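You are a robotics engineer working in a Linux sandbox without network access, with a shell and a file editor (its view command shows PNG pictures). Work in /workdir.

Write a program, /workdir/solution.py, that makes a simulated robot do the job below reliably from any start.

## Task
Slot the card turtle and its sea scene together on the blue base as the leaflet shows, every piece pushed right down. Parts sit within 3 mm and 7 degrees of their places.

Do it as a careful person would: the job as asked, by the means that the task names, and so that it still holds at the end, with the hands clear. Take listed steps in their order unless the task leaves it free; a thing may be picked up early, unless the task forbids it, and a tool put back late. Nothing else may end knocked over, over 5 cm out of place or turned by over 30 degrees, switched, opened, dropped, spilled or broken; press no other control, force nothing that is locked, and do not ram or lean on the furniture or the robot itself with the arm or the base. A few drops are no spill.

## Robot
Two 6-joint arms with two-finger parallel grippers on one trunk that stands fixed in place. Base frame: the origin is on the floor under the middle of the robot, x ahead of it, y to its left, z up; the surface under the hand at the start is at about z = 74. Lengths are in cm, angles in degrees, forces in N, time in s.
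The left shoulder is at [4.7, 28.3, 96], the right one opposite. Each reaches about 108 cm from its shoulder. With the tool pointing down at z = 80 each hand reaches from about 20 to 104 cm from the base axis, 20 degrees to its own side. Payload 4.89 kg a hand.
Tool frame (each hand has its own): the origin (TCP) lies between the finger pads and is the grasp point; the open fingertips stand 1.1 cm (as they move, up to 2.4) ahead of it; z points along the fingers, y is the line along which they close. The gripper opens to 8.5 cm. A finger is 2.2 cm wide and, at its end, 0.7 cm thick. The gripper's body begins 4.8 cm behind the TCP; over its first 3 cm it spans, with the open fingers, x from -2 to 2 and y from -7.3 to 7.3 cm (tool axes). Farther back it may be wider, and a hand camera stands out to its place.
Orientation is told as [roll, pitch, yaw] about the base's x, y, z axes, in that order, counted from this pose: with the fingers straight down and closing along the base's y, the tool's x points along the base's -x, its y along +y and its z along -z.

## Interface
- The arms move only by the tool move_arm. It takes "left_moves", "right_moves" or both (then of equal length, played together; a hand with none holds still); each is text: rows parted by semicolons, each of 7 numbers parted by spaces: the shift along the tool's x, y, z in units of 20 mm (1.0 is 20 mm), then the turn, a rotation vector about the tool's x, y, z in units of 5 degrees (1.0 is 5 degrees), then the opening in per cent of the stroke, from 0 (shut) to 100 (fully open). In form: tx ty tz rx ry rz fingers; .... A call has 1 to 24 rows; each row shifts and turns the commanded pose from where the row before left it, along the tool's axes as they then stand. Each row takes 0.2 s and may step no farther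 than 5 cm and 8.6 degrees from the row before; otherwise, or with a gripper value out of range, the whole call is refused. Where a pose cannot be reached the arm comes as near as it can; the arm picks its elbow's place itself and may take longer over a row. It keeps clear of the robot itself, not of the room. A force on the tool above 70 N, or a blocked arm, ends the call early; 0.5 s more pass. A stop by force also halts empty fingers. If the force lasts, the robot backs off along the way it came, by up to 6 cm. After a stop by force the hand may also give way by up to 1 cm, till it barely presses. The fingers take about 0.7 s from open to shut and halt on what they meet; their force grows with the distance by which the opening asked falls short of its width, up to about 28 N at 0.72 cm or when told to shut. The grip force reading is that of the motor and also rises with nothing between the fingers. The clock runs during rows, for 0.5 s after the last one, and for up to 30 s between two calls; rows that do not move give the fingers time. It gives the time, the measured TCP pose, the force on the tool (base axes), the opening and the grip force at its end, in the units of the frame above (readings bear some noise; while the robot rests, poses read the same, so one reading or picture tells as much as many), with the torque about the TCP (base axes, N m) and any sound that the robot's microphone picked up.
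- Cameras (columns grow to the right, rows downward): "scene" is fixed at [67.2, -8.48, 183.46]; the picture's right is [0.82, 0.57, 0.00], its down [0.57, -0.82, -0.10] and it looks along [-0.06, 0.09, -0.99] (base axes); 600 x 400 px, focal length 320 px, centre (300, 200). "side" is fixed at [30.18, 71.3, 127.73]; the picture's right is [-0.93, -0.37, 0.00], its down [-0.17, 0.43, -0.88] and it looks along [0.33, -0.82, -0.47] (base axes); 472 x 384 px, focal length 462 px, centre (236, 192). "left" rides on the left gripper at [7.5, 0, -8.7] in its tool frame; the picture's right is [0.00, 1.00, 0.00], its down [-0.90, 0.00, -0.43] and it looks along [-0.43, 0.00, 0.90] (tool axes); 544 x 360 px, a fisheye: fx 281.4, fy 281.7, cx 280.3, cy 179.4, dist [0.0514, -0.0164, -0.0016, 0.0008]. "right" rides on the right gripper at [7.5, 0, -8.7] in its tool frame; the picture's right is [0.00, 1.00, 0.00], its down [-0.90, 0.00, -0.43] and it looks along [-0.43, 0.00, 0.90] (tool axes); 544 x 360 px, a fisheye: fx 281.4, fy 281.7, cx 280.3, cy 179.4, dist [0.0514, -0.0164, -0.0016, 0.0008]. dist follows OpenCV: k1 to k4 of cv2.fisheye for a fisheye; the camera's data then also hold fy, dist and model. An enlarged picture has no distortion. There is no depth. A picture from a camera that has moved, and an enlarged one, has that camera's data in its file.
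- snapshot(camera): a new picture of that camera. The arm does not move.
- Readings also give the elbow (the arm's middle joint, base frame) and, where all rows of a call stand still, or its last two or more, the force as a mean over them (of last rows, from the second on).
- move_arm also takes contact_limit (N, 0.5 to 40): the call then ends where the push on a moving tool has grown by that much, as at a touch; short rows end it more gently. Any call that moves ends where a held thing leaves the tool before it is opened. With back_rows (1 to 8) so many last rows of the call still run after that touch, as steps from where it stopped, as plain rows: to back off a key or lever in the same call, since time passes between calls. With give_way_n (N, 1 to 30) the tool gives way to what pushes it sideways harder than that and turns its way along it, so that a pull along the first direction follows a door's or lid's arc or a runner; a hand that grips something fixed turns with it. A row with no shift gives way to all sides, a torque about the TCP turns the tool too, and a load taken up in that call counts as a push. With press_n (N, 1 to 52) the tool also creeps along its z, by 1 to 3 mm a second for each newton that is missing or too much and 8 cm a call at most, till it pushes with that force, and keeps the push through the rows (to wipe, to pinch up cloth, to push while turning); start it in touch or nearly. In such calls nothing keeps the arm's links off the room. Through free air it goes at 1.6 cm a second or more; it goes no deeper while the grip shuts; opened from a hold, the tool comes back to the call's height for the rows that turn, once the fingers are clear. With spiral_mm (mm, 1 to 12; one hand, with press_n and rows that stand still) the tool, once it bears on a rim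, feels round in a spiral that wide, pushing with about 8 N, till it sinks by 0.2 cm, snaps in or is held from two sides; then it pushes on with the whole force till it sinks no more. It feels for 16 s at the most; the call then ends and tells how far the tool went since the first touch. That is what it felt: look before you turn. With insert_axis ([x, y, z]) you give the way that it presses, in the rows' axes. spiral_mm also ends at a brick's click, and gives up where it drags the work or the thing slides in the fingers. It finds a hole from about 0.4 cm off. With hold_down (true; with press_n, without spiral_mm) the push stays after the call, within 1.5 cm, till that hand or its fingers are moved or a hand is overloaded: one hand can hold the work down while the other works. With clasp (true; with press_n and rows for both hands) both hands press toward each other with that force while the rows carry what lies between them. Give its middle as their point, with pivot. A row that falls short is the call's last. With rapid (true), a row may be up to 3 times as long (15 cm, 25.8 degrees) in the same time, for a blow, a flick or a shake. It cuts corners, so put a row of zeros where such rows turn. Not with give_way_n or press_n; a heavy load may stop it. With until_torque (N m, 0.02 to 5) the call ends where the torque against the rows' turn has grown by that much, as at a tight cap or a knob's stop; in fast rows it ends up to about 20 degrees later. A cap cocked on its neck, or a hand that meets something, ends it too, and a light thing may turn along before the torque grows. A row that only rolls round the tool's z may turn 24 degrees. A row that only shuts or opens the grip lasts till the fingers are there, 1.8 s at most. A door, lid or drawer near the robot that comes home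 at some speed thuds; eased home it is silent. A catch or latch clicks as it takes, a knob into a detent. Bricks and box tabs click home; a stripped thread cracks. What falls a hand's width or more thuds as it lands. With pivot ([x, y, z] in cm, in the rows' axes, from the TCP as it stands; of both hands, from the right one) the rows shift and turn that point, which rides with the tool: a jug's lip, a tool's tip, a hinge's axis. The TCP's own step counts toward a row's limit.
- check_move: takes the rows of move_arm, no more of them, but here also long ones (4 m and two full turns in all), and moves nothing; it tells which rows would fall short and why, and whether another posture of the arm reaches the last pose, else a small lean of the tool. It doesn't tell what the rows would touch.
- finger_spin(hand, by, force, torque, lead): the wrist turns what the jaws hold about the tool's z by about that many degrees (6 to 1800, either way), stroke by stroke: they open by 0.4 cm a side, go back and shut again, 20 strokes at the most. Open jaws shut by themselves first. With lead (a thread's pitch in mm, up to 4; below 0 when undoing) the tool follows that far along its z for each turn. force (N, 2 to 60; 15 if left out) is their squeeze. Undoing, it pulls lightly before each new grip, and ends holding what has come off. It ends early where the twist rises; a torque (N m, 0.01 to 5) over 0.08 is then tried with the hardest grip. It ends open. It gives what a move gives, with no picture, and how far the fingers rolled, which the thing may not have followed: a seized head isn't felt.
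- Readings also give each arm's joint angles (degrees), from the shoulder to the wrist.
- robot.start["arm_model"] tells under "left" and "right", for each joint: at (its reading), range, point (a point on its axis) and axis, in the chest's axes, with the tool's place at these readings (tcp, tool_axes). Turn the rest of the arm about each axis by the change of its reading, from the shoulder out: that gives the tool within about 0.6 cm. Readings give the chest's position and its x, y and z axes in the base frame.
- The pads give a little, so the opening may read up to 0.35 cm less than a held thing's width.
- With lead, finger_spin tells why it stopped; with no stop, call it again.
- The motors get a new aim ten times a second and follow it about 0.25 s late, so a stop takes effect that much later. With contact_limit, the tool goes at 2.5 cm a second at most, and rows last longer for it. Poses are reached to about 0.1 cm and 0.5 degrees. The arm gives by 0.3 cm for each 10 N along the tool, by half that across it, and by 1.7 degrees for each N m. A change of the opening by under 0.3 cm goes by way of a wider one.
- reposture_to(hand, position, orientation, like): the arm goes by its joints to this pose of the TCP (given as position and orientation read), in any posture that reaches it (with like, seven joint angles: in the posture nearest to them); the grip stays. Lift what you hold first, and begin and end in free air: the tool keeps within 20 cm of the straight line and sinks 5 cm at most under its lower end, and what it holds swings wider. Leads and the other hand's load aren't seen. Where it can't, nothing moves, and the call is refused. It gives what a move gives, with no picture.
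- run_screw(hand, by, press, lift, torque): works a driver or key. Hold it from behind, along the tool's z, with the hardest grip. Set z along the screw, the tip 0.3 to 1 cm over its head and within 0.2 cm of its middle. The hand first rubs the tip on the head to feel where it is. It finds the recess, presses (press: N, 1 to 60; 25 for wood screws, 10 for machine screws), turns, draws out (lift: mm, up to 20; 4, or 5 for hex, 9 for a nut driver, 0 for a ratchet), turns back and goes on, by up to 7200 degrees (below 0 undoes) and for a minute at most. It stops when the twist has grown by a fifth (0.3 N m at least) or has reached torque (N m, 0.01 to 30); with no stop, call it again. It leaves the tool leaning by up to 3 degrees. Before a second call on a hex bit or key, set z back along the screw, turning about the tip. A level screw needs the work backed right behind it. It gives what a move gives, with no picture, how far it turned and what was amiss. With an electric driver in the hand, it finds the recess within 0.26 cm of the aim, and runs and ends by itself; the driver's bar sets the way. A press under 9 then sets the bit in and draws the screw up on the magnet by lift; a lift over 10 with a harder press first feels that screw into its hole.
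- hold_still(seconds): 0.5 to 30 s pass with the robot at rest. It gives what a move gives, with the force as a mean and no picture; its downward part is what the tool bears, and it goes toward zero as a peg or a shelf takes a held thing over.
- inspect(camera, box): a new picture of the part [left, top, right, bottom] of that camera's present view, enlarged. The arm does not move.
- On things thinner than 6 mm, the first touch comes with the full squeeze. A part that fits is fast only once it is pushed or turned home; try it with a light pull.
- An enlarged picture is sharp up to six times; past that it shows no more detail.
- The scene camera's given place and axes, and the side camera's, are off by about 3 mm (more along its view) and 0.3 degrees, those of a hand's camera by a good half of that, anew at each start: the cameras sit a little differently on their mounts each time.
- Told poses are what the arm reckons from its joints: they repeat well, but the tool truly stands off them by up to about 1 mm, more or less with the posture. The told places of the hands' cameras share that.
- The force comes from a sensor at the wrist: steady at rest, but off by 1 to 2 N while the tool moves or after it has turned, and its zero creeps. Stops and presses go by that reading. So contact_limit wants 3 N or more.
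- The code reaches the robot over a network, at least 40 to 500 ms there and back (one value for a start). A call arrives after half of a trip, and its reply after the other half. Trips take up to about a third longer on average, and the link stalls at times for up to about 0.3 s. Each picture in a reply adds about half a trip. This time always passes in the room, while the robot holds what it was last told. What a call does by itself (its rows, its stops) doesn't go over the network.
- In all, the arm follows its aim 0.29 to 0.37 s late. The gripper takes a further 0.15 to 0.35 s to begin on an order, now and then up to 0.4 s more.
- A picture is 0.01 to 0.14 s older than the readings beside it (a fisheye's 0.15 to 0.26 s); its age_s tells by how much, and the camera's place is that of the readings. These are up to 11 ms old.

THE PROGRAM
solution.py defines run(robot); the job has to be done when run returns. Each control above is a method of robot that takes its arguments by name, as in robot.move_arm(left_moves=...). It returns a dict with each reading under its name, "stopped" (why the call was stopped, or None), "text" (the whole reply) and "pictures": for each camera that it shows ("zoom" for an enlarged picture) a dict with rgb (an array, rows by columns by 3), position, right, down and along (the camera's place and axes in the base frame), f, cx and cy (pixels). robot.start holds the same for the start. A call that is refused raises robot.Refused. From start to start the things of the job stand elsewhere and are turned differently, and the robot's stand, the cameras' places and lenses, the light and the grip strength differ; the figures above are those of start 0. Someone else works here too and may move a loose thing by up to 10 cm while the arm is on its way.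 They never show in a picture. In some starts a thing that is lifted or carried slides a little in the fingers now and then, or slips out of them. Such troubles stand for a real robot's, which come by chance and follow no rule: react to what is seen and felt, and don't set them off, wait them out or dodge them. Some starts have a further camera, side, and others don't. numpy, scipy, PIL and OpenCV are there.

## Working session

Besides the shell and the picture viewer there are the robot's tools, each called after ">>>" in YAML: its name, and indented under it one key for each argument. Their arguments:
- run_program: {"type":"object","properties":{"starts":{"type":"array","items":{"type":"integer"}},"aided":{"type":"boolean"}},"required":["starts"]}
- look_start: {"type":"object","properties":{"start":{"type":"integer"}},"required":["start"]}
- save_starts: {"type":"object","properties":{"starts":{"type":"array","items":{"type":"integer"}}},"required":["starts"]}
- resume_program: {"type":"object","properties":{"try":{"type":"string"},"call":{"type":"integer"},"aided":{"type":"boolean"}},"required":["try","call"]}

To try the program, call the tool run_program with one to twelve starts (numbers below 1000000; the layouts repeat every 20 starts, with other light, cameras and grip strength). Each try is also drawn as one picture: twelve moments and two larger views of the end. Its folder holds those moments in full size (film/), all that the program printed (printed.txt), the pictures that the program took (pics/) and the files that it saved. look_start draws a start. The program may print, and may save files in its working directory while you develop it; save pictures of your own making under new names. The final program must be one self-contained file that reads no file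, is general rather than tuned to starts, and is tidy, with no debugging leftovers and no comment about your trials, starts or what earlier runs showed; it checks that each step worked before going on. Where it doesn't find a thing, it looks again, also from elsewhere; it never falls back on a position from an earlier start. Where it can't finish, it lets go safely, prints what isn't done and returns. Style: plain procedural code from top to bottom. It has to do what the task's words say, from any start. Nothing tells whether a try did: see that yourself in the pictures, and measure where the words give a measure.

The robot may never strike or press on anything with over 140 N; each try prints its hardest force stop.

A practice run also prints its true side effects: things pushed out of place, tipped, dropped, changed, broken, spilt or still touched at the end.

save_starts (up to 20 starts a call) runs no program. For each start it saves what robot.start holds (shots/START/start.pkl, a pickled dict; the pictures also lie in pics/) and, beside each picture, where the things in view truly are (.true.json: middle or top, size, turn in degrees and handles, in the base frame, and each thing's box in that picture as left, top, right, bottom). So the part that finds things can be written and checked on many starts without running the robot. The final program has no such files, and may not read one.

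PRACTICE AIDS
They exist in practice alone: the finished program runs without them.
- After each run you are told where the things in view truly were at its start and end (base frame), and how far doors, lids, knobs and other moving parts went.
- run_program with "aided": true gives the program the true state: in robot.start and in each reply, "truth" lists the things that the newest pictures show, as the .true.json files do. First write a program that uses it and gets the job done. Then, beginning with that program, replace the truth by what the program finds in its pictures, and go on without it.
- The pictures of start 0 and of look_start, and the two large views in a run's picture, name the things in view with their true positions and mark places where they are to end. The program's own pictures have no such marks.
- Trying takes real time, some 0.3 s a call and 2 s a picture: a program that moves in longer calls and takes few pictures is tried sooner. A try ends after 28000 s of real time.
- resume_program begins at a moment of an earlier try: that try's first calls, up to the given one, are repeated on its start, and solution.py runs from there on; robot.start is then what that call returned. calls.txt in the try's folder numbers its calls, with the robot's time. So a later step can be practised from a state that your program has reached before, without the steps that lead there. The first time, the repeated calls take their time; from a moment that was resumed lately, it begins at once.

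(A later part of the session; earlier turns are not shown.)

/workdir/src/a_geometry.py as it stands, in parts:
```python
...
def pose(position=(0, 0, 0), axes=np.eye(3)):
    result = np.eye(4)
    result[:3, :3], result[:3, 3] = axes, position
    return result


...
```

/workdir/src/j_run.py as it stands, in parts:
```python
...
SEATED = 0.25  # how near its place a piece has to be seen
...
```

>>> run_program:
  starts: [20,21,22,23,24,25,27,28]
  aided: true

```text
start 20: the program ran to its end; ended at 2933 s after 1232 calls; force stops 0; side effects: st fish0 is still touched; picture: runs/016_start20/film.png
truly, at the start (base frame, cm): long shell rib middle [75.6, 24.9, 79.2], turned -90.0 degrees; short shell rib middle [64.0, 24.7, 78.9], turned -90.0 degrees; short shell rib middle [64.0, -40.7, 78.9], turned -90.0 degrees; large shell arch middle [69.8, 24.7, 78.7], turned -90.0 degrees; medium shell arch middle [58.2, 25.3, 78.5], turned -90.0 degrees; medium shell arch middle [58.2, -40.3, 78.5], turned -90.0 degrees; small shell arch middle [52.4, 24.3, 78.0], turned -90.0 degrees; small shell arch middle [52.4, -39.9, 78.0], turned -90.0 degrees; turtle head middle [69.8, 13.7, 78.9], turned -90.0 degrees; turtle tail middle [52.4, -31.3, 77.4], turned -90.0 degrees; large flipper middle [58.2, 14.1, 77.6], turned -90.0 degrees; large flipper middle [69.8, -33.4, 77.6], turned -90.0 degrees; small flipper middle [52.4, 15.3, 77.2], turned -90.0 degrees; small flipper middle [58.2, -30.0, 77.2], turned -90.0 degrees; seaweed frond middle [75.6, 11.7, 80.7], turned -90.0 degrees; seaweed frond middle [75.6, -30.3, 80.7], turned -90.0 degrees
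truly, at the end (base frame, cm): long shell rib middle [64.0, -7.9, 79.2], turned -90.0 degrees; short shell rib middle [67.0, -7.9, 78.9], turned -90.0 degrees; short shell rib middle [61.0, -7.9, 78.9], turned -90.0 degrees; large shell arch middle [64.0, -7.9, 79.7], turned -180.0 degrees; medium shell arch middle [64.0, -5.2, 79.5], turned -180.0 degrees; medium shell arch middle [64.0, -10.6, 79.5], turned -180.0 degrees; small shell arch middle [64.0, -2.5, 79.0], turned 0.0 degrees; small shell arch middle [64.0, -13.3, 79.0], turned -180.0 degrees; turtle head middle [63.9, 2.7, 78.9], turned -90.0 degrees; turtle tail middle [64.0, -17.7, 77.4], turned -90.0 degrees; large flipper middle [56.7, -3.5, 77.6], turned -90.0 degrees; large flipper middle [71.3, -3.4, 77.6], turned -90.0 degrees; small flipper middle [56.7, -13.0, 77.2], turned -90.0 degrees; small flipper middle [71.3, -13.1, 77.2], turned -90.0 degrees; seaweed frond middle [74.1, 2.9, 80.7], turned -90.0 degrees; seaweed frond middle [74.1, -18.7, 80.7], turned -90.0 degrees
all flipper [ 0.01  0.17  0.   -0.29  0.    1.19] q 0.04 s 0.01 v222
2525   NOT SEATED? small flipper
2535 == large flipper [-4.6 -7.3] v224 real 3984
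2573 == small flipper [ 5.  -7.3] v227 real 4031
2616 == sign [ 0.  10.1] v230 real 4091
2657 == seaweed [-10.8  10.1] v233 real 4157
2693 == seaweed [10.8 10.1] v236 real 4210
2730 == coral [  0.4 -10.1] v239 real 4261
2775 == starfish [-10.8 -10.1] v242 real 4338
2800   DROP [-13.25  -7.62   6.02]
starfish: dropped on purpose
2836   search [-16.99  -3.79   1.  ] v245 q 1.49 s 0.29 mid [-13.18  -7.65   2.48] at [-13.18  -7.66   0.9 ] u[-1.  0. -0.] n[ 0.    1.   -0.01] []
2868   search [-13.18  -7.65   2.48] v249 q 1.86 s 0.49 mid [-13.19  -7.69   2.56] at [-13.19  -7.69   0.98] u[-1. -0. -0.] n[-0.  1. -0.] []
2868   plan left cost 0.22 width 0.3 depth 3.40 lean 0 tip [ 0.    0.71 -0.  ] ax [ 0. -1. -0.] open 2.0
2881   took [ 0.03 -0.03  0.05  0.09  0.   -0.07] 0.3 [0.0, -0.4, -0.7]
2905 == fish [ 10.6 -10.1] v252 real 4481
TIME CAP
............................................................................................................................................................................................................................................................................................................................................................................................................................................................................................................................................................................................................................................................................................................................................................................................................................................................................................................................................................................................................................................................................................................................................................................................................................................................................................................................................................................................................................................................................................................................................................

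start 21: the program ran to its end; ended at 2701 s after 1108 calls; force stops 0; side effects: none; picture: runs/016_start21/film.png
truly, at the start (base frame, cm): long shell rib middle [70.6, 34.9, 79.2], turned -90.0 degrees; short shell rib middle [59.0, 34.7, 78.9], turned -90.0 degrees; short shell rib middle [59.0, -30.7, 78.9], turned -90.0 degrees; large shell arch middle [64.8, 34.7, 78.7], turned -90.0 degrees; medium shell arch middle [53.2, 35.3, 78.5], turned -90.0 degrees; medium shell arch middle [53.2, -30.3, 78.5], turned -90.0 degrees; small shell arch middle [47.4, 34.3, 78.0], turned -90.0 degrees; small shell arch middle [47.4, -29.9, 78.0], turned -90.0 degrees; turtle head middle [64.8, 23.7, 78.9], turned -90.0 degrees; turtle tail middle [47.4, -21.3, 77.4], turned -90.0 degrees; large flipper middle [53.2, 24.0, 77.6], turned -90.0 degrees; large flipper middle [64.8, -23.5, 77.6], turned -90.0 degrees; small flipper middle [47.4, 25.3, 77.2], turned -90.0 degrees; small flipper middle [53.2, -20.0, 77.2], turned -90.0 degrees; seaweed frond middle [70.6, 21.7, 80.7], turned -90.0 degrees; seaweed frond middle [70.6, -20.3, 80.7], turned -90.0 degrees
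truly, at the end (base frame, cm): long shell rib middle [59.0, 2.1, 79.2], turned -90.0 degrees; short shell rib middle [62.0, 2.1, 78.9], turned -90.0 degrees; short shell rib middle [56.1, 2.1, 78.9], turned -90.0 degrees; large shell arch middle [59.1, 2.1, 79.7], turned 0.0 degrees; medium shell arch middle [59.1, 4.8, 79.5], turned -180.0 degrees; medium shell arch middle [59.1, -0.6, 79.5], turned -180.0 degrees; small shell arch middle [44.5, 37.3, 75.7], turned -86.0 degrees; small shell arch middle [59.1, -3.3, 79.0], turned 0.0 degrees; turtle head middle [64.8, 23.7, 78.9], turned -90.0 degrees; turtle tail middle [47.4, -21.3, 77.4], turned -90.0 degrees; large flipper middle [53.2, 24.0, 77.6], turned -90.0 degrees; large flipper middle [64.8, -23.5, 77.6], turned -90.0 degrees; small flipper middle [47.4, 25.3, 77.2], turned -90.0 degrees; small flipper middle [53.2, -20.0, 77.2], turned -90.0 degrees; seaweed frond middle [70.6, 21.7, 80.7], turned -90.0 degrees; seaweed frond middle [70.6, -20.3, 80.7], turned -90.0 degrees
.38 -14.28  -0.61] at [-35.51 -12.28   1.2 ] u[-1.   -0.04 -0.03] n[ 0.   -0.67  0.74] [(array([-35.22, -14.38,  -0.53]), 128)]
2599   search [-35.38 -14.28  -0.61] v242 q 1.96 s 1.47 mid [-35.36 -14.28  -0.55] at [-35.5  -12.15   1.11] u[-1.   -0.04 -0.03] n[-0.   -0.61  0.79] [(array([-35.22, -14.38,  -0.53]), 128)]
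2599   plan None
2599   drag
2637   search [-33.36 -14.28   1.  ] v245 q 0.74 s 0.54 mid [-34.26 -14.41  -0.72] at [-34.51 -12.35   1.02] u[1.   0.07 0.06] n[-0.    0.65 -0.76] [(array([-34.12, -14.48,  -0.63]), 126)]
2670   search [-34.26 -14.41  -0.72] v249 q 1.88 s 1.43 mid [-34.26 -14.44  -0.64] at [-34.48 -12.26   0.93] u[-1.   -0.06 -0.05] n[-0.   -0.58  0.81] [(array([-34.12, -14.48,  -0.63]), 126)]
2670   plan None
2670   drag
2688 FAILED small arch
Stopped: a step of the leaflet cannot be finished
Not in place: small arch, head, tail, large flipper, small flipper, large flipper, small flipper, sign, seaweed, seaweed, coral, starfish, fish
real 4119.111073255539
............................................................................................................................................................................................................................................................................................................................................................................................................................................................................................................................................................................................................................................................................................................................................................................................................................................................................................................................................................................................................................................................................................................................................................................................................................................................................................................................................................................................................................................................................................................................................................

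start 22: the program ran to its end; ended at 1113 s after 583 calls; force stops 0; side effects: none; picture: runs/016_start22/film.png
truly, at the start (base frame, cm): long shell rib middle [75.6, 39.9, 79.2], turned -90.0 degrees; short shell rib middle [64.0, 39.7, 78.9], turned -90.0 degrees; short shell rib middle [64.0, -25.7, 78.9], turned -90.0 degrees; large shell arch middle [69.8, 39.7, 78.7], turned -90.0 degrees; medium shell arch middle [58.2, 40.3, 78.5], turned -90.0 degrees; medium shell arch middle [58.2, -25.3, 78.5], turned -90.0 degrees; small shell arch middle [52.4, 39.3, 78.0], turned -90.0 degrees; small shell arch middle [52.4, -24.9, 78.0], turned -90.0 degrees; turtle head middle [69.8, 28.7, 78.9], turned -90.0 degrees; turtle tail middle [52.4, -16.3, 77.4], turned -90.0 degrees; large flipper middle [58.2, 29.0, 77.6], turned -90.0 degrees; large flipper middle [69.8, -18.5, 77.6], turned -90.0 degrees; small flipper middle [52.4, 30.3, 77.2], turned -90.0 degrees; small flipper middle [58.2, -15.0, 77.2], turned -90.0 degrees; seaweed frond middle [75.6, 26.7, 80.7], turned -90.0 degrees; seaweed frond middle [75.6, -15.3, 80.7], turned -90.0 degrees
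truly, at the end (base frame, cm): long shell rib middle [63.9, 6.9, 79.2], turned -91.0 degrees; short shell rib middle [66.9, 6.9, 78.9], turned -91.0 degrees; short shell rib middle [60.9, 6.9, 78.9], turned -91.0 degrees; large shell arch middle [63.9, 6.9, 79.7], turned 0.0 degrees; medium shell arch middle [64.0, 9.7, 79.5], turned 0.0 degrees; medium shell arch middle [63.9, 4.2, 79.5], turned 179.0 degrees; small shell arch middle [64.0, 12.4, 79.0], turned 180.0 degrees; small shell arch middle [63.8, 1.5, 79.0], turned 0.0 degrees; turtle head middle [63.9, 17.6, 78.9], turned -90.0 degrees; turtle tail middle [63.9, -2.8, 77.4], turned -90.0 degrees; large flipper middle [56.6, 11.5, 77.6], turned -90.0 degrees; large flipper middle [71.2, 11.4, 77.6], turned -90.0 degrees; small flipper middle [56.6, 1.9, 77.2], turned -90.0 degrees; small flipper middle [71.2, 1.9, 77.2], turned -90.0 degrees; seaweed frond middle [74.1, 17.8, 80.7], turned -90.0 degrees; seaweed frond middle [74.0, -3.8, 80.7], turned -90.0 degrees
 real 1638
 777 == sign [ 0.  10.1] v69 real 1734
 802   fit observe sign [ 1.1  -0.46  0.    0.    0.    7.63] q 1.96 s 1.19 v70
 814 == seaweed [-10.8  10.1] v72 real 1834
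 847 == seaweed [10.8 10.1] v75 real 1922
 880 == coral [  0.4 -10.1] v78 real 2017
 907   DROP [16.88 -8.69  6.99]
coral: dropped on purpose
 939   search [25.08 -1.48  1.  ] v81 q 1.12 s 0.18 mid [14.9  -8.72  1.03] at [15.86 -8.73 -0.2 ] u[-0.79 -0.04 -0.61] n[-0.02  1.   -0.03] []
 967   search [14.9  -8.72  1.03] v85 q 1.91 s 0.48 mid [14.89 -8.7   1.  ] at [15.81 -8.71 -0.25] u[0.81 0.01 0.59] n[ 0.   -1.    0.01] []
 967   plan right cost 1.00 width 0.3 depth 3.40 lean 36 tip [ 0.5   0.71 -0.  ] ax [ 0. -1. -0.] open 2.0
 981   took [-0.07  0.02 -0.01 -0.04  0.29 -0.08] 0.28 [0.1, 0.1, 0.0]
1004 == starfish [-10.8 -10.1] v88 real 2319
1037 == fish [ 10.6 -10.1] v91 real 2397
1097   fit looks_seated tail [ 0.03 -0.14  0.   -3.03  0.   -0.82] q 1.80 s 0.85 v97
All pieces are in place.
real 2541.5026965141296
............................................................................................................................................................................................................................................................................................................................................................................................................................................................................................................................................................................................................................................................................................................................................................................................................................................................................................................................................................................................................................................................................................................................................................................................................................................................................................................................................................................................................................................................................................................................................................

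start 23: the program ran to its end; ended at 1648 s after 863 calls; force stops 0; side effects: none; picture: runs/016_start23/film.png
truly, at the start (base frame, cm): long shell rib middle [80.6, 39.9, 79.2], turned -90.0 degrees; short shell rib middle [69.0, 39.7, 78.9], turned -90.0 degrees; short shell rib middle [69.0, -25.7, 78.9], turned -90.0 degrees; large shell arch middle [74.8, 39.7, 78.7], turned -90.0 degrees; medium shell arch middle [63.2, 40.3, 78.5], turned -90.0 degrees; medium shell arch middle [63.2, -25.3, 78.5], turned -90.0 degrees; small shell arch middle [57.4, 39.3, 78.0], turned -90.0 degrees; small shell arch middle [57.4, -24.9, 78.0], turned -90.0 degrees; turtle head middle [74.8, 28.7, 78.9], turned -90.0 degrees; turtle tail middle [57.4, -16.3, 77.4], turned -90.0 degrees; large flipper middle [63.2, 29.0, 77.6], turned -90.0 degrees; large flipper middle [74.8, -18.5, 77.6], turned -90.0 degrees; small flipper middle [57.4, 30.3, 77.2], turned -90.0 degrees; small flipper middle [63.2, -15.0, 77.2], turned -90.0 degrees; seaweed frond middle [80.6, 26.7, 80.7], turned -90.0 degrees; seaweed frond middle [80.6, -15.3, 80.7], turned -90.0 degrees
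truly, at the end (base frame, cm): long shell rib middle [69.0, 7.0, 79.2], turned -89.0 degrees; short shell rib middle [72.0, 7.1, 78.9], turned -89.0 degrees; short shell rib middle [66.0, 7.0, 78.9], turned -89.0 degrees; large shell arch middle [69.0, 7.0, 79.7], turned 0.0 degrees; medium shell arch middle [69.0, 9.7, 79.5], turned 0.0 degrees; medium shell arch middle [69.0, 4.4, 79.5], turned -180.0 degrees; small shell arch middle [68.9, 12.5, 79.0], turned 0.0 degrees; small shell arch middle [69.1, 1.7, 79.0], turned 0.0 degrees; turtle head middle [69.0, 17.6, 78.9], turned -90.0 degrees; turtle tail middle [69.0, -2.7, 77.4], turned -90.0 degrees; large flipper middle [61.7, 11.4, 77.6], turned -90.0 degrees; large flipper middle [76.3, 11.5, 77.6], turned -90.0 degrees; small flipper middle [61.7, 1.9, 77.2], turned -90.0 degrees; small flipper middle [76.4, 1.9, 77.2], turned -90.0 degrees; seaweed frond middle [79.1, 17.8, 80.7], turned -90.0 degrees; seaweed frond middle [79.1, -3.7, 80.7], turned -90.0 degrees
01 v123
1344   NOT SEATED? small flipper
1352 == large flipper [-4.6 -7.3] v125 real 2590
1383 == small flipper [ 5.  -7.3] v128 real 2654
1417 == sign [ 0.  10.1] v131 real 2725
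1451 == seaweed [-10.8  10.1] v134 real 2798
1481 == seaweed [10.8 10.1] v137 real 2873
1511 == coral [  0.4 -10.1] v140 real 2949
1548 == starfish [-10.8 -10.1] v143 real 3050
1579 == fish [ 10.6 -10.1] v146 real 3117
1623   fit looks_seated large flipper [-0.01 -0.02  0.   -3.37  0.   -0.91] q 1.66 s 0.82 v150
1623   fit looks_seated large flipper [ 0.03 -0.15  0.   -3.43  0.   -0.72] q 1.59 s 0.60 v150
1635   fit looks_seated tail [ 0.03 -0.13  0.   -5.06  0.   -1.48] q 1.62 s 0.80 v152
1635   fit looks_seated small flipper [ 0.03 -0.04  0.   -3.5   0.   -1.26] q 1.70 s 0.75 v152
1635   fit looks_seated small flipper [ 0.01 -0.16  0.   -3.61  0.   -1.42] q 1.65 s 0.57 v152
1635   fit looks_seated fish [ 0.09 -0.08  0.   -2.52  0.   -0.17] q 1.52 s 0.51 v152
All pieces are in place.
real 3234.3774416446686
............................................................................................................................................................................................................................................................................................................................................................................................................................................................................................................................................................................................................................................................................................................................................................................................................................................................................................................................................................................................................................................................................................................................................................................................................................................................................................................................................................................................................................................................................................................................................................

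start 24: the program ran to its end; ended at 1454 s after 775 calls; force stops 0; side effects: none; picture: runs/016_start24/film.png
truly, at the start (base frame, cm): long shell rib middle [80.6, 39.9, 79.2], turned -90.0 degrees; short shell rib middle [69.0, 39.7, 78.9], turned -90.0 degrees; short shell rib middle [69.0, -25.7, 78.9], turned -90.0 degrees; large shell arch middle [74.8, 39.7, 78.7], turned -90.0 degrees; medium shell arch middle [63.2, 40.3, 78.5], turned -90.0 degrees; medium shell arch middle [63.2, -25.3, 78.5], turned -90.0 degrees; small shell arch middle [57.4, 39.3, 78.0], turned -90.0 degrees; small shell arch middle [57.4, -24.9, 78.0], turned -90.0 degrees; turtle head middle [74.8, 28.7, 78.9], turned -90.0 degrees; turtle tail middle [57.4, -16.3, 77.4], turned -90.0 degrees; large flipper middle [63.2, 29.0, 77.6], turned -90.0 degrees; large flipper middle [74.8, -18.5, 77.6], turned -90.0 degrees; small flipper middle [57.4, 30.3, 77.2], turned -90.0 degrees; small flipper middle [63.2, -15.0, 77.2], turned -90.0 degrees; seaweed frond middle [80.6, 26.7, 80.7], turned -90.0 degrees; seaweed frond middle [80.6, -15.3, 80.7], turned -90.0 degrees
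truly, at the end (base frame, cm): long shell rib middle [68.9, 7.0, 79.2], turned -90.0 degrees; short shell rib middle [71.9, 7.1, 78.9], turned -90.0 degrees; short shell rib middle [65.9, 7.0, 78.9], turned -90.0 degrees; large shell arch middle [69.0, 7.1, 79.7], turned 0.0 degrees; medium shell arch middle [68.9, 9.8, 79.5], turned -180.0 degrees; medium shell arch middle [69.0, 4.3, 79.5], turned 180.0 degrees; small shell arch middle [68.9, 12.4, 79.0], turned -180.0 degrees; small shell arch middle [69.0, 1.6, 79.0], turned -180.0 degrees; turtle head middle [68.9, 17.7, 78.9], turned -90.0 degrees; turtle tail middle [68.9, -2.7, 77.4], turned -90.0 degrees; large flipper middle [61.6, 11.5, 77.6], turned -90.0 degrees; large flipper middle [76.2, 11.5, 77.6], turned -90.0 degrees; small flipper middle [61.6, 2.0, 77.2], turned -90.0 degrees; small flipper middle [76.2, 1.9, 77.2], turned -90.0 degrees; seaweed frond middle [79.0, 17.8, 80.7], turned -90.0 degrees; seaweed frond middle [79.0, -3.7, 80.7], turned -90.0 degrees
84 -4.24  7.03]
coral: dropped on purpose
1292   search [33.58  0.73  1.  ] v115 q 1.42 s 0.41 mid [33.33 -4.3   2.54] at [33.33 -4.29  0.98] u[ 1. -0. -0.] n[-0.   -1.   -0.01] []
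1320   search [33.33 -4.3   2.54] v119 q 1.93 s 0.48 mid [33.35 -4.3   2.49] at [33.35 -4.3   0.93] u[-1.    0.01 -0.  ] n[ 0.01  1.   -0.  ] []
1320   plan right cost 0.33 width 0.3 depth 3.40 lean 0 tip [ 0.5   0.71 -0.  ] ax [ 0. -1. -0.] open 2.0
1333   took [ 0.02  0.01  0.03 -0.15  0.04 -0.14] 0.29 [0.1, -0.1, 0.3]
1343   fit observe coral [-0.16 -0.07 -0.   -0.   -0.   -3.6 ] q 0.63 s 0.24 v120
1354 == starfish [-10.8 -10.1] v122 real 2855
1385 == fish [ 10.6 -10.1] v125 real 2923
1428   fit looks_seated large flipper [-0.03 -0.15  0.   -2.71  0.   -0.69] q 1.54 s 0.73 v129
1441   fit looks_seated small flipper [-0.03 -0.17  0.   -2.84  0.   -0.71] q 1.67 s 0.69 v131
1441   fit looks_seated fish [ 0.06 -0.23  0.    0.17  0.    0.24] q 1.29 s 0.38 v131
All pieces are in place.
real 3083.4940371513367
............................................................................................................................................................................................................................................................................................................................................................................................................................................................................................................................................................................................................................................................................................................................................................................................................................................................................................................................................................................................................................................................................................................................................................................................................................................................................................................................................................................................................................................................................................................................................................

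start 25: the program ran to its end; ended at 1499 s after 663 calls; force stops 0; side effects: none; picture: runs/016_start25/film.png
truly, at the start (base frame, cm): long shell rib middle [80.6, 29.9, 79.2], turned -90.0 degrees; short shell rib middle [69.0, 29.7, 78.9], turned -90.0 degrees; short shell rib middle [69.0, -35.7, 78.9], turned -90.0 degrees; large shell arch middle [74.8, 29.7, 78.7], turned -90.0 degrees; medium shell arch middle [63.2, 30.3, 78.5], turned -90.0 degrees; medium shell arch middle [63.2, -35.3, 78.5], turned -90.0 degrees; small shell arch middle [57.4, 29.3, 78.0], turned -90.0 degrees; small shell arch middle [57.4, -34.9, 78.0], turned -90.0 degrees; turtle head middle [74.8, 18.7, 78.9], turned -90.0 degrees; turtle tail middle [57.4, -26.3, 77.4], turned -90.0 degrees; large flipper middle [63.2, 19.0, 77.6], turned -90.0 degrees; large flipper middle [74.8, -28.5, 77.6], turned -90.0 degrees; small flipper middle [57.4, 20.3, 77.2], turned -90.0 degrees; small flipper middle [63.2, -25.0, 77.2], turned -90.0 degrees; seaweed frond middle [80.6, 16.7, 80.7], turned -90.0 degrees; seaweed frond middle [80.6, -25.3, 80.7], turned -90.0 degrees
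truly, at the end (base frame, cm): long shell rib middle [69.0, -3.0, 79.2], turned -91.0 degrees; short shell rib middle [72.0, -2.9, 78.9], turned -91.0 degrees; short shell rib middle [66.0, -3.0, 78.9], turned -91.0 degrees; large shell arch middle [68.9, -2.9, 79.7], turned -180.0 degrees; medium shell arch middle [69.0, -0.3, 79.5], turned 0.0 degrees; medium shell arch middle [68.9, -5.6, 79.5], turned -180.0 degrees; small shell arch middle [69.0, 2.5, 79.0], turned 0.0 degrees; small shell arch middle [68.9, -8.4, 79.0], turned -180.0 degrees; turtle head middle [69.0, 7.7, 78.9], turned -90.0 degrees; turtle tail middle [68.9, -12.7, 77.4], turned -90.0 degrees; large flipper middle [61.6, 1.5, 77.6], turned -90.0 degrees; large flipper middle [76.2, 1.5, 77.6], turned -90.0 degrees; small flipper middle [61.6, -8.1, 77.2], turned -89.0 degrees; small flipper middle [76.2, -8.1, 77.2], turned -89.0 degrees; seaweed frond middle [79.1, 7.9, 80.7], turned -90.0 degrees; seaweed frond middle [79.1, -13.7, 80.7], turned -90.0 degrees
.03  0.92] u[ 1.    0.   -0.02] n[ 0.   -1.    0.04] []
1406   search [19.12 -1.97  2.26] v105 q 1.71 s 0.47 mid [19.14 -1.92  2.26] at [19.18 -1.95  0.92] u[ 1.    0.   -0.01] n[ 0.   -1.    0.02] []
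1406   plan right cost 0.24 width 0.3 depth 2.90 lean 1 tip [ 0.5   0.81 -0.  ] ax [ 0. -1. -0.] open 2.0
1421   took [-0.06 -0.04 -0.    0.   -0.17 -0.14] 0.27 [0.2, 0.0, 0.6]
1462   fit looks_seated large flipper [-0.01 -0.15  0.   -2.6   0.   -0.61] q 1.64 s 0.60 v109
1462   fit looks_seated starfish [ 0.05 -0.16  0.   -2.72  0.    0.04] q 1.27 s 0.39 v109
1477   fit looks_seated tail [-0.   -0.14  0.   -4.19  0.   -1.18] q 1.78 s 0.86 v111
1477   fit looks_seated small flipper [-0.04 -0.07  0.   -2.82  0.   -0.76] q 1.70 s 0.73 v111
1477   fit looks_seated small flipper [-0.04 -0.16  0.   -2.6   0.   -1.02] q 1.73 s 0.58 v111
1477   fit looks_seated coral [-0.06 -0.26  0.   -2.24  0.   -0.05] q 1.35 s 0.36 v111
1477   NOT SEATED? coral
All pieces are in place.
real 3145.877759218216
............................................................................................................................................................................................................................................................................................................................................................................................................................................................................................................................................................................................................................................................................................................................................................................................................................................................................................................................................................................................................................................................................................................................................................................................................................................................................................................................................................................................................................................................................................................................................................

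start 27: the program ran to its end; ended at 1170 s after 643 calls; force stops 0; side effects: none; picture: runs/016_start27/film.png
truly, at the start (base frame, cm): long shell rib middle [75.6, 34.9, 79.2], turned -90.0 degrees; short shell rib middle [64.0, 34.7, 78.9], turned -90.0 degrees; short shell rib middle [64.0, -30.7, 78.9], turned -90.0 degrees; large shell arch middle [69.8, 34.7, 78.7], turned -90.0 degrees; medium shell arch middle [58.2, 35.3, 78.5], turned -90.0 degrees; medium shell arch middle [58.2, -30.3, 78.5], turned -90.0 degrees; small shell arch middle [52.4, 34.3, 78.0], turned -90.0 degrees; small shell arch middle [52.4, -29.9, 78.0], turned -90.0 degrees; turtle head middle [69.8, 23.7, 78.9], turned -90.0 degrees; turtle tail middle [52.4, -21.3, 77.4], turned -90.0 degrees; large flipper middle [58.2, 24.1, 77.6], turned -90.0 degrees; large flipper middle [69.8, -23.4, 77.6], turned -90.0 degrees; small flipper middle [52.4, 25.3, 77.2], turned -90.0 degrees; small flipper middle [58.2, -20.0, 77.2], turned -90.0 degrees; seaweed frond middle [75.6, 21.7, 80.7], turned -90.0 degrees; seaweed frond middle [75.6, -20.3, 80.7], turned -90.0 degrees
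truly, at the end (base frame, cm): long shell rib middle [64.0, 2.1, 79.2], turned -89.0 degrees; short shell rib middle [67.0, 2.1, 78.9], turned -89.0 degrees; short shell rib middle [61.0, 2.0, 78.9], turned -89.0 degrees; large shell arch middle [64.1, 2.1, 79.7], turned -180.0 degrees; medium shell arch middle [64.0, 4.8, 79.5], turned -180.0 degrees; medium shell arch middle [64.1, -0.6, 79.5], turned -179.0 degrees; small shell arch middle [63.9, 7.5, 79.0], turned -179.0 degrees; small shell arch middle [64.1, -3.3, 79.0], turned 1.0 degrees; turtle head middle [64.0, 12.6, 78.9], turned -90.0 degrees; turtle tail middle [64.0, -7.7, 77.4], turned -90.0 degrees; large flipper middle [56.7, 6.5, 77.6], turned -90.0 degrees; large flipper middle [71.3, 6.4, 77.6], turned -90.0 degrees; small flipper middle [56.7, -3.1, 77.2], turned -90.0 degrees; small flipper middle [71.4, -3.0, 77.2], turned -90.0 degrees; seaweed frond middle [74.1, 12.9, 80.7], turned -90.0 degrees; seaweed frond middle [74.1, -8.8, 80.7], turned -90.0 degrees
 -0.03] 0.27 [0.4, 0.3, -0.1]
1000 == seaweed [10.8 10.1] v88 real 2113
1004   fit find_in_slot seaweed [-0.02 -0.   -0.01 -3.17 -0.7   0.  ] q 1.73 s 1.03 v88
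1031 == coral [  0.4 -10.1] v91 real 2193
1067 == starfish [-10.8 -10.1] v94 real 2285
1098 == fish [ 10.6 -10.1] v97 real 2354
1140   fit looks_seated head [ 0.34 -0.05  0.   -1.73  0.    3.94] q 1.44 s 0.77 v101
1140   fit looks_seated large flipper [ 0.03 -0.03  0.   -2.63  0.   -0.93] q 1.64 s 0.80 v101
1140   fit looks_seated large flipper [-0.02 -0.15  0.   -2.75  0.   -0.68] q 1.63 s 0.59 v101
1153   fit looks_seated tail [ 0.03 -0.13  0.   -6.08  0.   -1.86] q 1.89 s 0.95 v103
1153   NOT SEATED? tail
1153   fit looks_seated small flipper [-0.04 -0.02  0.   -3.83  0.   -1.19] q 1.78 s 0.79 v103
1153   fit looks_seated small flipper [-0.05 -0.17  0.   -3.91  0.   -0.59] q 1.75 s 0.62 v103
1153   fit looks_seated coral [ 0.03 -0.17  0.   -3.39  0.    0.05] q 1.47 s 0.44 v103
All pieces are in place.
real 2483.385775089264
............................................................................................................................................................................................................................................................................................................................................................................................................................................................................................................................................................................................................................................................................................................................................................................................................................................................................................................................................................................................................................................................................................................................................................................................................................................................................................................................................................................................................................................................................................................................................................

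start 28: the program ran to its end; ended at 1603 s after 861 calls; force stops 0; side effects: none; picture: runs/016_start28/film.png
truly, at the start (base frame, cm): long shell rib middle [80.6, 34.9, 79.2], turned -90.0 degrees; short shell rib middle [69.0, 34.7, 78.9], turned -90.0 degrees; short shell rib middle [69.0, -30.7, 78.9], turned -90.0 degrees; large shell arch middle [74.8, 34.7, 78.7], turned -90.0 degrees; medium shell arch middle [63.2, 35.3, 78.5], turned -90.0 degrees; medium shell arch middle [63.2, -30.3, 78.5], turned -90.0 degrees; small shell arch middle [57.4, 34.3, 78.0], turned -90.0 degrees; small shell arch middle [57.4, -29.9, 78.0], turned -90.0 degrees; turtle head middle [74.8, 23.7, 78.9], turned -90.0 degrees; turtle tail middle [57.4, -21.3, 77.4], turned -90.0 degrees; large flipper middle [63.2, 24.0, 77.6], turned -90.0 degrees; large flipper middle [74.8, -23.5, 77.6], turned -90.0 degrees; small flipper middle [57.4, 25.3, 77.2], turned -90.0 degrees; small flipper middle [63.2, -20.0, 77.2], turned -90.0 degrees; seaweed frond middle [80.6, 21.7, 80.7], turned -90.0 degrees; seaweed frond middle [80.6, -20.3, 80.7], turned -90.0 degrees
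truly, at the end (base frame, cm): long shell rib middle [68.9, 2.0, 79.2], turned -91.0 degrees; short shell rib middle [71.9, 2.0, 78.9], turned -91.0 degrees; short shell rib middle [65.9, 2.0, 78.9], turned -91.0 degrees; large shell arch middle [68.9, 2.0, 79.7], turned 0.0 degrees; medium shell arch middle [69.0, 4.7, 79.5], turned -180.0 degrees; medium shell arch middle [68.9, -0.7, 79.5], turned 180.0 degrees; small shell arch middle [69.0, 7.4, 79.0], turned -180.0 degrees; small shell arch middle [68.8, -3.4, 79.0], turned 0.0 degrees; turtle head middle [68.9, 12.6, 78.9], turned -90.0 degrees; turtle tail middle [68.9, -7.8, 77.4], turned -90.0 degrees; large flipper middle [61.6, 6.4, 77.6], turned -90.0 degrees; large flipper middle [76.2, 6.5, 77.6], turned -90.0 degrees; small flipper middle [61.7, -3.2, 77.2], turned -90.0 degrees; small flipper middle [76.2, -3.1, 77.2], turned -90.0 degrees; seaweed frond middle [79.0, 12.9, 80.7], turned -90.0 degrees; seaweed frond middle [79.1, -8.8, 80.7], turned -90.0 degrees
1.41] q 2.54 s 1.51 v117
1294 == sign [ 0.  10.1] v118 real 2720
1314   DROP [32.98 10.18 13.13]
sign: dropped on purpose
1344   search [32.98 10.88  1.  ] v121 q 1.45 s 0.54 mid [32.99 11.56  5.02] at [32.99 11.54 -0.1 ] u[ 1.  0. -0.] n[ 0. -1.  0.] []
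1373   search [32.99 11.56  5.02] v125 q 1.86 s 0.48 mid [32.98 11.54  5.05] at [32.98 11.53 -0.07] u[1. 0. 0.] n[ 0. -1.  0.] []
1396   fit observe sign [ 0.12 -0.26  0.    0.   -0.    1.06] q 1.91 s 1.10 v126
1407 == seaweed [-10.8  10.1] v128 real 2941
1427   fit observe seaweed [ 0.07 -1.24 -0.    0.   -0.    0.22] q 1.81 s 1.03 v129
1437 == seaweed [10.8 10.1] v131 real 3024
1467 == coral [  0.4 -10.1] v134 real 3112
1506 == starfish [-10.8 -10.1] v137 real 3208
1536 == fish [ 10.6 -10.1] v140 real 3259
1590   fit looks_seated tail [ 0.06 -0.13  0.   -4.23  0.   -1.54] q 1.77 s 0.85 v146
1590   fit looks_seated small flipper [ 0.04 -0.16  0.   -3.19  0.   -0.89] q 1.77 s 0.60 v146
All pieces are in place.
real 3349.5667049884796
............................................................................................................................................................................................................................................................................................................................................................................................................................................................................................................................................................................................................................................................................................................................................................................................................................................................................................................................................................................................................................................................................................................................................................................................................................................................................................................................................................................................................................................................................................................................................................
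```

```bash
cd /workdir; cat > dev/odd.sh <<'EOF'
#!/bin/bash
# prints the unusual lines of a run's log
grep -v "^\.\.\.\.\." /workdir/runs/$1/printed.txt | awk '/==/{h=$0; next} /fit looks_seated/{next} /fit (find_in_slot|observe).*q (1|2)\./{next} /NOT SEATED\? small flipper/{next} /pressed left -?0.[01].* False/{next} /survey missing \[\]|^ *[0-9]+ (left|right) \[/{next} {if(h){print h; h=""} print}' | sed -e 's/(array(//; s/  */ /g; s/ at \[[^]]*\]//; s/-0\. /0 /g; s/; the commanded pose.*\[/ [/' | cut -c1-${2:-190}
EOF
dev/odd.sh 016_start20 170
```

```text
 160 == long rib [0. 0.] v21 real 330
 186 DROP [-33.31 11.18 14.72]
long rib: dropped on purpose
 223 search [-33.09 11.44 1. ] v24 q 1.11 s 0.37 mid [-32.89 11.2 3.81] u[1. 0. 0.] n[ 0. -1. -0.01] [[-32.84, 11.33, 3.88]), 0)]
 257 search [-32.89 11.2 3.81] v28 q 1.28 s 0.31 mid [-32.87 11.18 3.85] u[ 1. 0. -0.] n[ 0. -1. -0.] [[-32.84, 11.33, 3.88]), 0)]
 257 plan left cost 0.12 width 0.3 depth 3.40 lean 0 tip [-0.5 3.51 0 ] ax [ 0. -1. -0.] open 2.0
 274 took [ 0.01 -0.02 -0.07 0.01 0.07 0.12] 0.3 [0.0, -0.1, -0.2]
 347 == large arch [0. 0.] v34 real 645
 372 DROP [-32.69 5.49 15.33]
large arch: dropped on purpose
 408 search [-32.67 5.66 1. ] v37 q 1.35 s 0.43 mid [-31.4 5.58 3.35] u[1. 0.06 0. ] n[ 0.06 -1. 0 ] [[-31.46, 5.72, 3.38]), 0)]
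 440 search [-31.4 5.58 3.35] v41 q 1.72 s 0.40 mid [-31.4 5.57 3.35] u[-1. -0.06 0 ] n[-0.06 1. 0 ] [[-31.46, 5.72, 3.38]), 0)]
 440 plan left cost 0.52 width 0.3 depth 2.90 lean 0 tip [-1.5 4.01 0 ] ax [ 0. -1. -0.] open 2.0
 454 took [-0.01 0.01 -0.02 -0.15 0.11 -0.03] 0.33 [0.3, 0.3, 0.0]
 550 == medium arch [2.7 0. ] v47 real 1009
 576 DROP [20.56 -4.27 12.4 ]
medium arch: dropped on purpose
 610 search [26.44 -5.07 1. ] v50 q 1.18 s 1.00 mid [21.19 -2.31 2.12] u[ 0.95 0.32 0 ] n[ 0.2 -0.58 0.79] [[21.22, -2.12, 2.14]), 51)]
 643 search [21.19 -2.31 2.12] v54 q 1.93 s 1.42 mid [21.23 -2.27 2.13] u[ 0.95 0.32 0 ] n[ 0.2 -0.59 0.78] [[21.22, -2.12, 2.14]), 51)]
 643 plan right cost 3.11 width 0.3 depth 2.40 lean 16 tip [ 4.5 3.31 0 ] ax [ 0. -1. -0.] open 3.8
medium arch: the right hand missed it
 681 search [21.23 -2.27 1. ] v57 q 1.17 s 0.95 mid [21.31 -2.47 2.04] u[ 0.97 0.25 0 ] n[ 0.15 -0.55 0.82] [[21.32, -2.32, 2.04]), 54)]
 713 search [21.31 -2.47 2.04] v61 q 1.83 s 1.43 mid [21.31 -2.45 2.04] u[ 0.97 0.26 0 ] n[ 0.15 -0.57 0.81] [[21.32, -2.32, 2.04]), 54)]
 713 plan right cost 3.21 width 0.3 depth 2.40 lean 18 tip [-4.5 3.31 0 ] ax [ 0. -1. -0.] open 3.8
medium arch: the right hand missed it
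 751 search [21.31 -2.45 1. ] v64 q 1.16 s 0.95 mid [21.42 -2.64 1.98] u[0.96 0.27 0. ] n[ 0.15 -0.53 0.83] [[21.42, -2.52, 2.04]), 55)]
 784 search [21.42 -2.64 1.98] v68 q 1.88 s 1.43 mid [21.41 -2.63 1.96] u[ 0.96 0.27 0 ] n[ 0.16 -0.55 0.82] [[21.42, -2.52, 2.04]), 55)]
 784 plan right cost 3.43 width 0.3 depth 2.40 lean 19 tip [-4.5 3.31 0 ] ax [ 0. -1. -0.] open 3.8
medium arch: the right hand missed it
 827 search [21.41 -2.63 1. ] v71 q 1.16 s 0.96 mid [21.57 -2.65 1.91] u[ 0.98 0.22 0 ] n[ 0.12 -0.52 0.84] [[21.62, -2.52, 1.94]), 56)]
 860 search [21.57 -2.65 1.91] v75 q 1.91 s 1.49 mid [21.6 -2.63 1.94] u[ 0.97 0.22 0 ] n[ 0.13 -0.54 0.83] [[21.62, -2.52, 1.94]), 56)]
 860 plan right cost 3.53 width 0.3 depth 1.90 lean 20 tip [ 4.5 3.81 0 ] ax [ 0. -1. -0.] open 3.8
medium arch: the right hand missed it
 904 search [21.6 -2.63 1. ] v78 q 1.17 s 0.96 mid [21.55 -2.57 1.99] u[ 0.97 0.26 0 ] n[ 0.15 -0.55 0.82] [[21.52, -2.42, 2.04]), 55)]
 936 search [21.55 -2.57 1.99] v82 q 1.91 s 1.43 mid [21.56 -2.53 1.97] u[-0.97 -0.26 0. ] n[-0.15 0.56 -0.82] [[21.52, -2.42, 2.04]), 55)]
 936 plan right cost 3.66 width 0.3 depth 2.40 lean 19 tip [ 4.5 3.31 0 ] ax [ 0. -1. -0.] open 3.8
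medium arch: the right hand missed it
 975 search [21.56 -2.53 1. ] v85 q 1.17 s 0.96 mid [21.69 -2.63 1.94] u[ 0.97 0.23 0 ] n[ 0.13 -0.53 0.84] [[21.72, -2.52, 2.04]), 56)]
1008 search [21.69 -2.63 1.94] v89 q 1.82 s 1.44 mid [21.7 -2.58 1.95] u[ 0.97 0.23 0 ] n[ 0.13 -0.54 0.83] [[21.72, -2.52, 2.04]), 56)]
1008 plan right cost 3.69 width 0.3 depth 1.90 lean 38 tip [-4.5 3.81 0 ] ax [ 0. -1. -0.] open 2.9
medium arch: the right hand missed it
1052 search [21.7 -2.58 1. ] v92 q 1.16 s 0.96 mid [21.63 -2.62 1.96] u[ 0.97 0.23 0 ] n[ 0.13 -0.54 0.83] [[21.72, -2.52, 2.04]), 55)]
1084 search [21.63 -2.62 1.96] v96 q 1.82 s 1.43 mid [21.67 -2.57 1.98] u[ 0.97 0.24 0 ] n[ 0.13 -0.55 0.82] [[21.72, -2.52, 2.04]), 55)]
1084 plan right cost 3.82 width 0.3 depth 1.90 lean 20 tip [ 4.5 3.81 0 ] ax [ 0. -1. -0.] open 3.8
medium arch: the right hand missed it
1122 search [21.67 -2.57 1. ] v99 q 1.17 s 0.96 mid [21.62 -2.55 1.95] u[ 0.97 0.25 0 ] n[ 0.14 -0.54 0.83] [[21.62, -2.42, 2.04]), 55)]
1154 search [21.62 -2.55 1.95] v103 q 1.88 s 1.47 mid [21.65 -2.51 1.99] u[ 0.97 0.25 0 ] n[ 0.15 -0.55 0.82] [[21.62, -2.42, 2.04]), 55)]
1154 plan right cost 4.01 width 0.3 depth 1.90 lean 19 tip [ 4.5 3.81 0 ] ax [ 0. -1. -0.] open 3.8
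medium arch: the right hand missed it
1198 search [21.65 -2.51 1. ] v106 q 1.16 s 0.96 mid [21.59 -2.53 2.02] u[-0.96 -0.27 0. ] n[-0.16 0.54 -0.83] [[21.62, -2.42, 2.04]), 54)]
1230 search [21.59 -2.53 2.02] v110 q 1.85 s 1.45 mid [21.6 -2.51 2.01] u[ 0.96 0.27 0 ] n[ 0.16 -0.55 0.82] [[21.62, -2.42, 2.04]), 54)]
1230 plan right cost 4.04 width 0.3 depth 2.40 lean 21 tip [-4.79 2.41 0 ] ax [ 0.26 -0.97 0 ] open 3.8
medium arch: the right hand missed it
1268 search [21.6 -2.51 1. ] v113 q 1.16 s 0.95 mid [21.67 -2.54 2. ] u[0.96 0.27 0. ] n[ 0.15 -0.54 0.83] [[21.72, -2.42, 2.04]), 55)]
1301 search [21.67 -2.54 2. ] v117 q 1.87 s 1.46 mid [21.7 -2.52 1.98] u[ 0.96 0.27 0 ] n[ 0.15 -0.55 0.82] [[21.72, -2.42, 2.04]), 55)]
1301 plan right cost 4.19 width 0.3 depth 2.40 lean 19 tip [-5. 2.91 0 ] ax [ 0. -1. -0.] open 3.8
medium arch: the right hand missed it
1345 search [21.7 -2.52 1. ] v120 q 1.17 s 0.96 mid [21.74 -2.46 2.04] u[0.95 0.31 0. ] n[ 0.18 -0.55 0.82] [[21.72, -2.32, 2.04]), 54)]
1378 search [21.74 -2.46 2.04] v124 q 1.80 s 1.40 mid [21.76 -2.44 2.02] u[ 0.95 0.31 0 ] n[ 0.18 -0.55 0.81] [[21.72, -2.32, 2.04]), 54)]
1378 plan right cost 4.15 width 0.3 depth 2.40 lean 18 tip [ 5. 3.11 0 ] ax [ 0. -1. -0.] open 3.8
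medium arch: the right hand missed it
1416 search [21.76 -2.44 1. ] v127 q 1.17 s 0.96 mid [21.71 -2.48 2.01] u[ 0.95 0.3 0 ] n[ 0.17 -0.55 0.82] [[21.72, -2.32, 2.04]), 54)]
1448 search [21.71 -2.48 2.01] v131 q 1.89 s 1.44 mid [21.73 -2.46 2. ] u[-0.95 -0.31 0. ] n[-0.18 0.55 -0.81] [[21.72, -2.32, 2.04]), 54)]
1448 plan right cost 4.49 width 0.3 depth 2.40 lean 21 tip [ 5.15 1.82 0 ] ax [-0.26 -0.97 0 ] open 3.8
medium arch: the right hand missed it
1473 off ['build', 'back_off'] right [14.81 -3.4 8.36] [-0.13 0.41 0.63 -2.39 0.99 -1.63]
1492 search [21.73 -2.46 1. ] v134 q 1.21 s 0.93 mid [21.41 -2.2 2.25] u[0.87 0.5 0.01] n[ 0.32 -0.57 0.76] [[21.42, -2.12, 2.34]), 49)]
1524 search [21.41 -2.2 2.25] v138 q 1.95 s 1.39 mid [21.41 -2.16 2.26] u[ 0.86 0.5 0 ] n[ 0.33 -0.57 0.75] [[21.42, -2.12, 2.34]), 49)]
1524 plan right cost 3.40 width 0.3 depth 1.90 lean 13 tip [ 4.5 3.81 0 ] ax [ 0. -1. -0.] open 3.8
medium arch: the right hand missed it
1550 FAILED medium arch
1550 == small arch [-5.4 0. ] v139 real 2656
1594 pressed left 0.96 False [ 0.02 -0.07 -0.94 -0.48 0.73 0.11]
1594 fit observe small arch [ 0.46 -0.19 0 0 0. 5.81] q 0.96 s 0.16 v141
1665 == medium arch [2.7 0. ] v146 real 2882
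1685 search [21.41 -2.16 1. ] v148 q 1.16 s 0.92 mid [21.42 -2.19 2.26] u[0.87 0.49 0. ] n[ 0.32 -0.56 0.77] [[21.42, -2.02, 2.34]), 49)]
1718 search [21.42 -2.19 2.26] v152 q 2.01 s 1.43 mid [21.44 -2.16 2.26] u[ 0.87 0.49 0 ] n[ 0.33 -0.57 0.75] [[21.42, -2.02, 2.34]), 49)]
1718 plan right cost 3.84 width 0.3 depth 1.40 lean 31 tip [-3.5 4.71 0 ] ax [ 0. -1. -0.] open 2.9
medium arch: the right hand missed it
1756 search [21.44 -2.16 1. ] v155 q 1.14 s 0.91 mid [21.45 -2.17 2.24] u[ 0.88 0.48 0 ] n[ 0.31 -0.56 0.77] [[21.42, -2.02, 2.34]), 49)]
1788 search [21.45 -2.17 2.24] v159 q 1.83 s 1.28 mid [21.45 -2.09 2.24] u[ 0.88 0.48 0 ] n[ 0.32 -0.58 0.75] [[21.42, -2.02, 2.34]), 49)]
1788 plan right cost 3.81 width 0.3 depth 1.90 lean 13 tip [ 4.5 3.81 0 ] ax [ 0. -1. -0.] open 3.8
medium arch: the right hand missed it
1827 search [21.45 -2.09 1. ] v162 q 1.16 s 0.92 mid [21.41 -2.16 2.27] u[ 0.87 0.49 0 ] n[ 0.32 -0.57 0.76] [[21.42, -2.02, 2.34]), 48)]
1860 search [21.41 -2.16 2.27] v166 q 1.79 s 1.35 mid [21.41 -2.11 2.29] u[ 0.87 0.49 0 ] n[ 0.33 -0.58 0.75] [[21.42, -2.02, 2.34]), 48)]
1860 plan right cost 3.51 width 0.3 depth 1.90 lean 13 tip [-5. 3.41 0 ] ax [ 0. -1. -0.] open 3.8
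medium arch: the right hand missed it
1898 search [21.41 -2.11 1. ] v169 q 1.16 s 0.93 mid [21.63 -2.23 2.13] u[0.9 0.44 0. ] n[ 0.27 -0.55 0.79] [[21.62, -2.12, 2.24]), 51)]
1930 search [21.63 -2.23 2.13] v173 q 2.00 s 1.46 mid [21.65 -2.2 2.15] u[ 0.9 0.44 0 ] n[ 0.28 -0.56 0.78] [[21.62, -2.12, 2.24]), 51)]
1930 plan right cost 4.28 width 0.3 depth 2.40 lean 19 tip [-5.15 1.82 0 ] ax [ 0.26 -0.97 0 ] open 3.8
medium arch: the right hand missed it
1950 off ['build', 'back_off'] right [15.14 -4.34 8.66] [-0.04 -0.34 0.7 2.02 -1.32 -1.14]
1970 search [21.65 -2.2 1. ] v176 q 1.22 s 0.87 mid [21.65 -1.95 2.41] u[0.8 0.6 0. ] n[ 0.42 -0.56 0.71] [[21.62, -1.82, 2.44]), 45)]
2003 search [21.65 -1.95 2.41] v180 q 1.97 s 1.33 mid [21.64 -1.91 2.42] u[ 0.79 0.61 0 ] n[ 0.43 -0.56 0.71] [[21.62, -1.82, 2.44]), 45)]
2003 plan right cost 3.40 width 0.3 depth 1.90 lean 9 tip [-4.5 3.81 0 ] ax [ 0. -1. -0.] open 3.8
medium arch: the right hand missed it
2046 search [21.64 -1.91 1. ] v183 q 1.15 s 0.89 mid [21.8 -1.93 2.35] u[0.82 0.58 0. ] n[ 0.39 -0.55 0.74] [[21.82, -1.82, 2.34]), 47)]
2079 search [21.8 -1.93 2.35] v187 q 1.98 s 1.37 mid [21.81 -1.89 2.33] u[ 0.82 0.58 0 ] n[ 0.4 -0.56 0.73] [[21.82, -1.82, 2.34]), 47)]
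2079 plan right cost 3.51 width 0.3 depth 2.40 lean 11 tip [-4.5 3.31 0 ] ax [ 0. -1. -0.] open 3.8
medium arch: the right hand missed it
2120 search [21.81 -1.89 1. ] v190 q 1.13 s 0.88 mid [21.87 -1.81 2.34] u[ 0.83 0.56 0 ] n[ 0.38 -0.56 0.74] [[21.82, -1.62, 2.44]), 46)]
2153 search [21.87 -1.81 2.34] v194 q 1.92 s 1.32 mid [21.87 -1.73 2.35] u[ 0.83 0.56 0 ] n[ 0.39 -0.57 0.73] [[21.82, -1.62, 2.44]), 46)]
2153 plan right cost 4.04 width 0.3 depth 2.40 lean 15 tip [ 4.33 2.63 0 ] ax [-0.26 -0.97 0 ] open 3.8
medium arch: the right hand missed it
2197 search [21.87 -1.73 1. ] v197 q 1.14 s 0.90 mid [21.8 -1.53 2.37] u[0.89 0.45 0. ] n[ 0.31 -0.61 0.73] [[21.82, -1.42, 2.44]), 45)]
2229 search [21.8 -1.53 2.37] v201 q 2.06 s 1.40 mid [21.78 -1.49 2.38] u[-0.89 -0.46 0. ] n[-0.32 0.62 -0.71] [[21.82, -1.42, 2.44]), 45)]
2229 plan right cost 3.37 width 0.3 depth 2.40 lean 9 tip [-5. 2.91 0 ] ax [ 0. -1. -0.] open 3.8
medium arch: the right hand missed it
2248 off ['build', 'back_off'] right [25.63 2. 9.94] [-0.01 -0.25 0.77 2. 0.5 0.6 ]
2269 search [21.78 -1.49 1. ] v204 q 1.23 s 0.83 mid [21.43 -0.93 2.71] u[ 0.93 0.37 0 ] n[ 0.29 -0.74 0.61] [[21.42, -0.82, 2.74]), 36)]
2301 search [21.43 -0.93 2.71] v208 q 1.93 s 1.14 mid [21.45 -0.9 2.68] u[ 0.93 0.37 0 ] n[ 0.3 -0.75 0.59] [[21.42, -0.82, 2.74]), 36)]
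2301 plan right cost 2.52 width 0.3 depth 1.40 lean 18 tip [ 1.5 5.11 0 ] ax [ 0. -1. -0.] open 2.9
2318 took [-0.05 0.27 -0.51 -0.92 0.05 -0.06] 0.41 [-4.3, -2.0, 11.9]
2320 off ['build', 'pick_up'] right [22.07 1.49 9.82] [ 0.07 -0.24 0.52 0.9 -0.09 -0.03]
2775 == starfish [-10.8 -10.1] v242 real 4338
2800 DROP [-13.25 -7.62 6.02]
starfish: dropped on purpose
2836 search [-16.99 -3.79 1. ] v245 q 1.49 s 0.29 mid [-13.18 -7.65 2.48] u[-1. 0. -0.] n[ 0. 1. -0.01] []
2868 search [-13.18 -7.65 2.48] v249 q 1.86 s 0.49 mid [-13.19 -7.69 2.56] u[-1. 0 -0.] n[0 1. -0.] []
2868 plan left cost 0.22 width 0.3 depth 3.40 lean 0 tip [ 0. 0.71 0 ] ax [ 0. -1. -0.] open 2.0
2881 took [ 0.03 -0.03 0.05 0.09 0. -0.07] 0.3 [0.0, -0.4, -0.7]
2905 == fish [ 10.6 -10.1] v252 real 4481
TIME CAP
```

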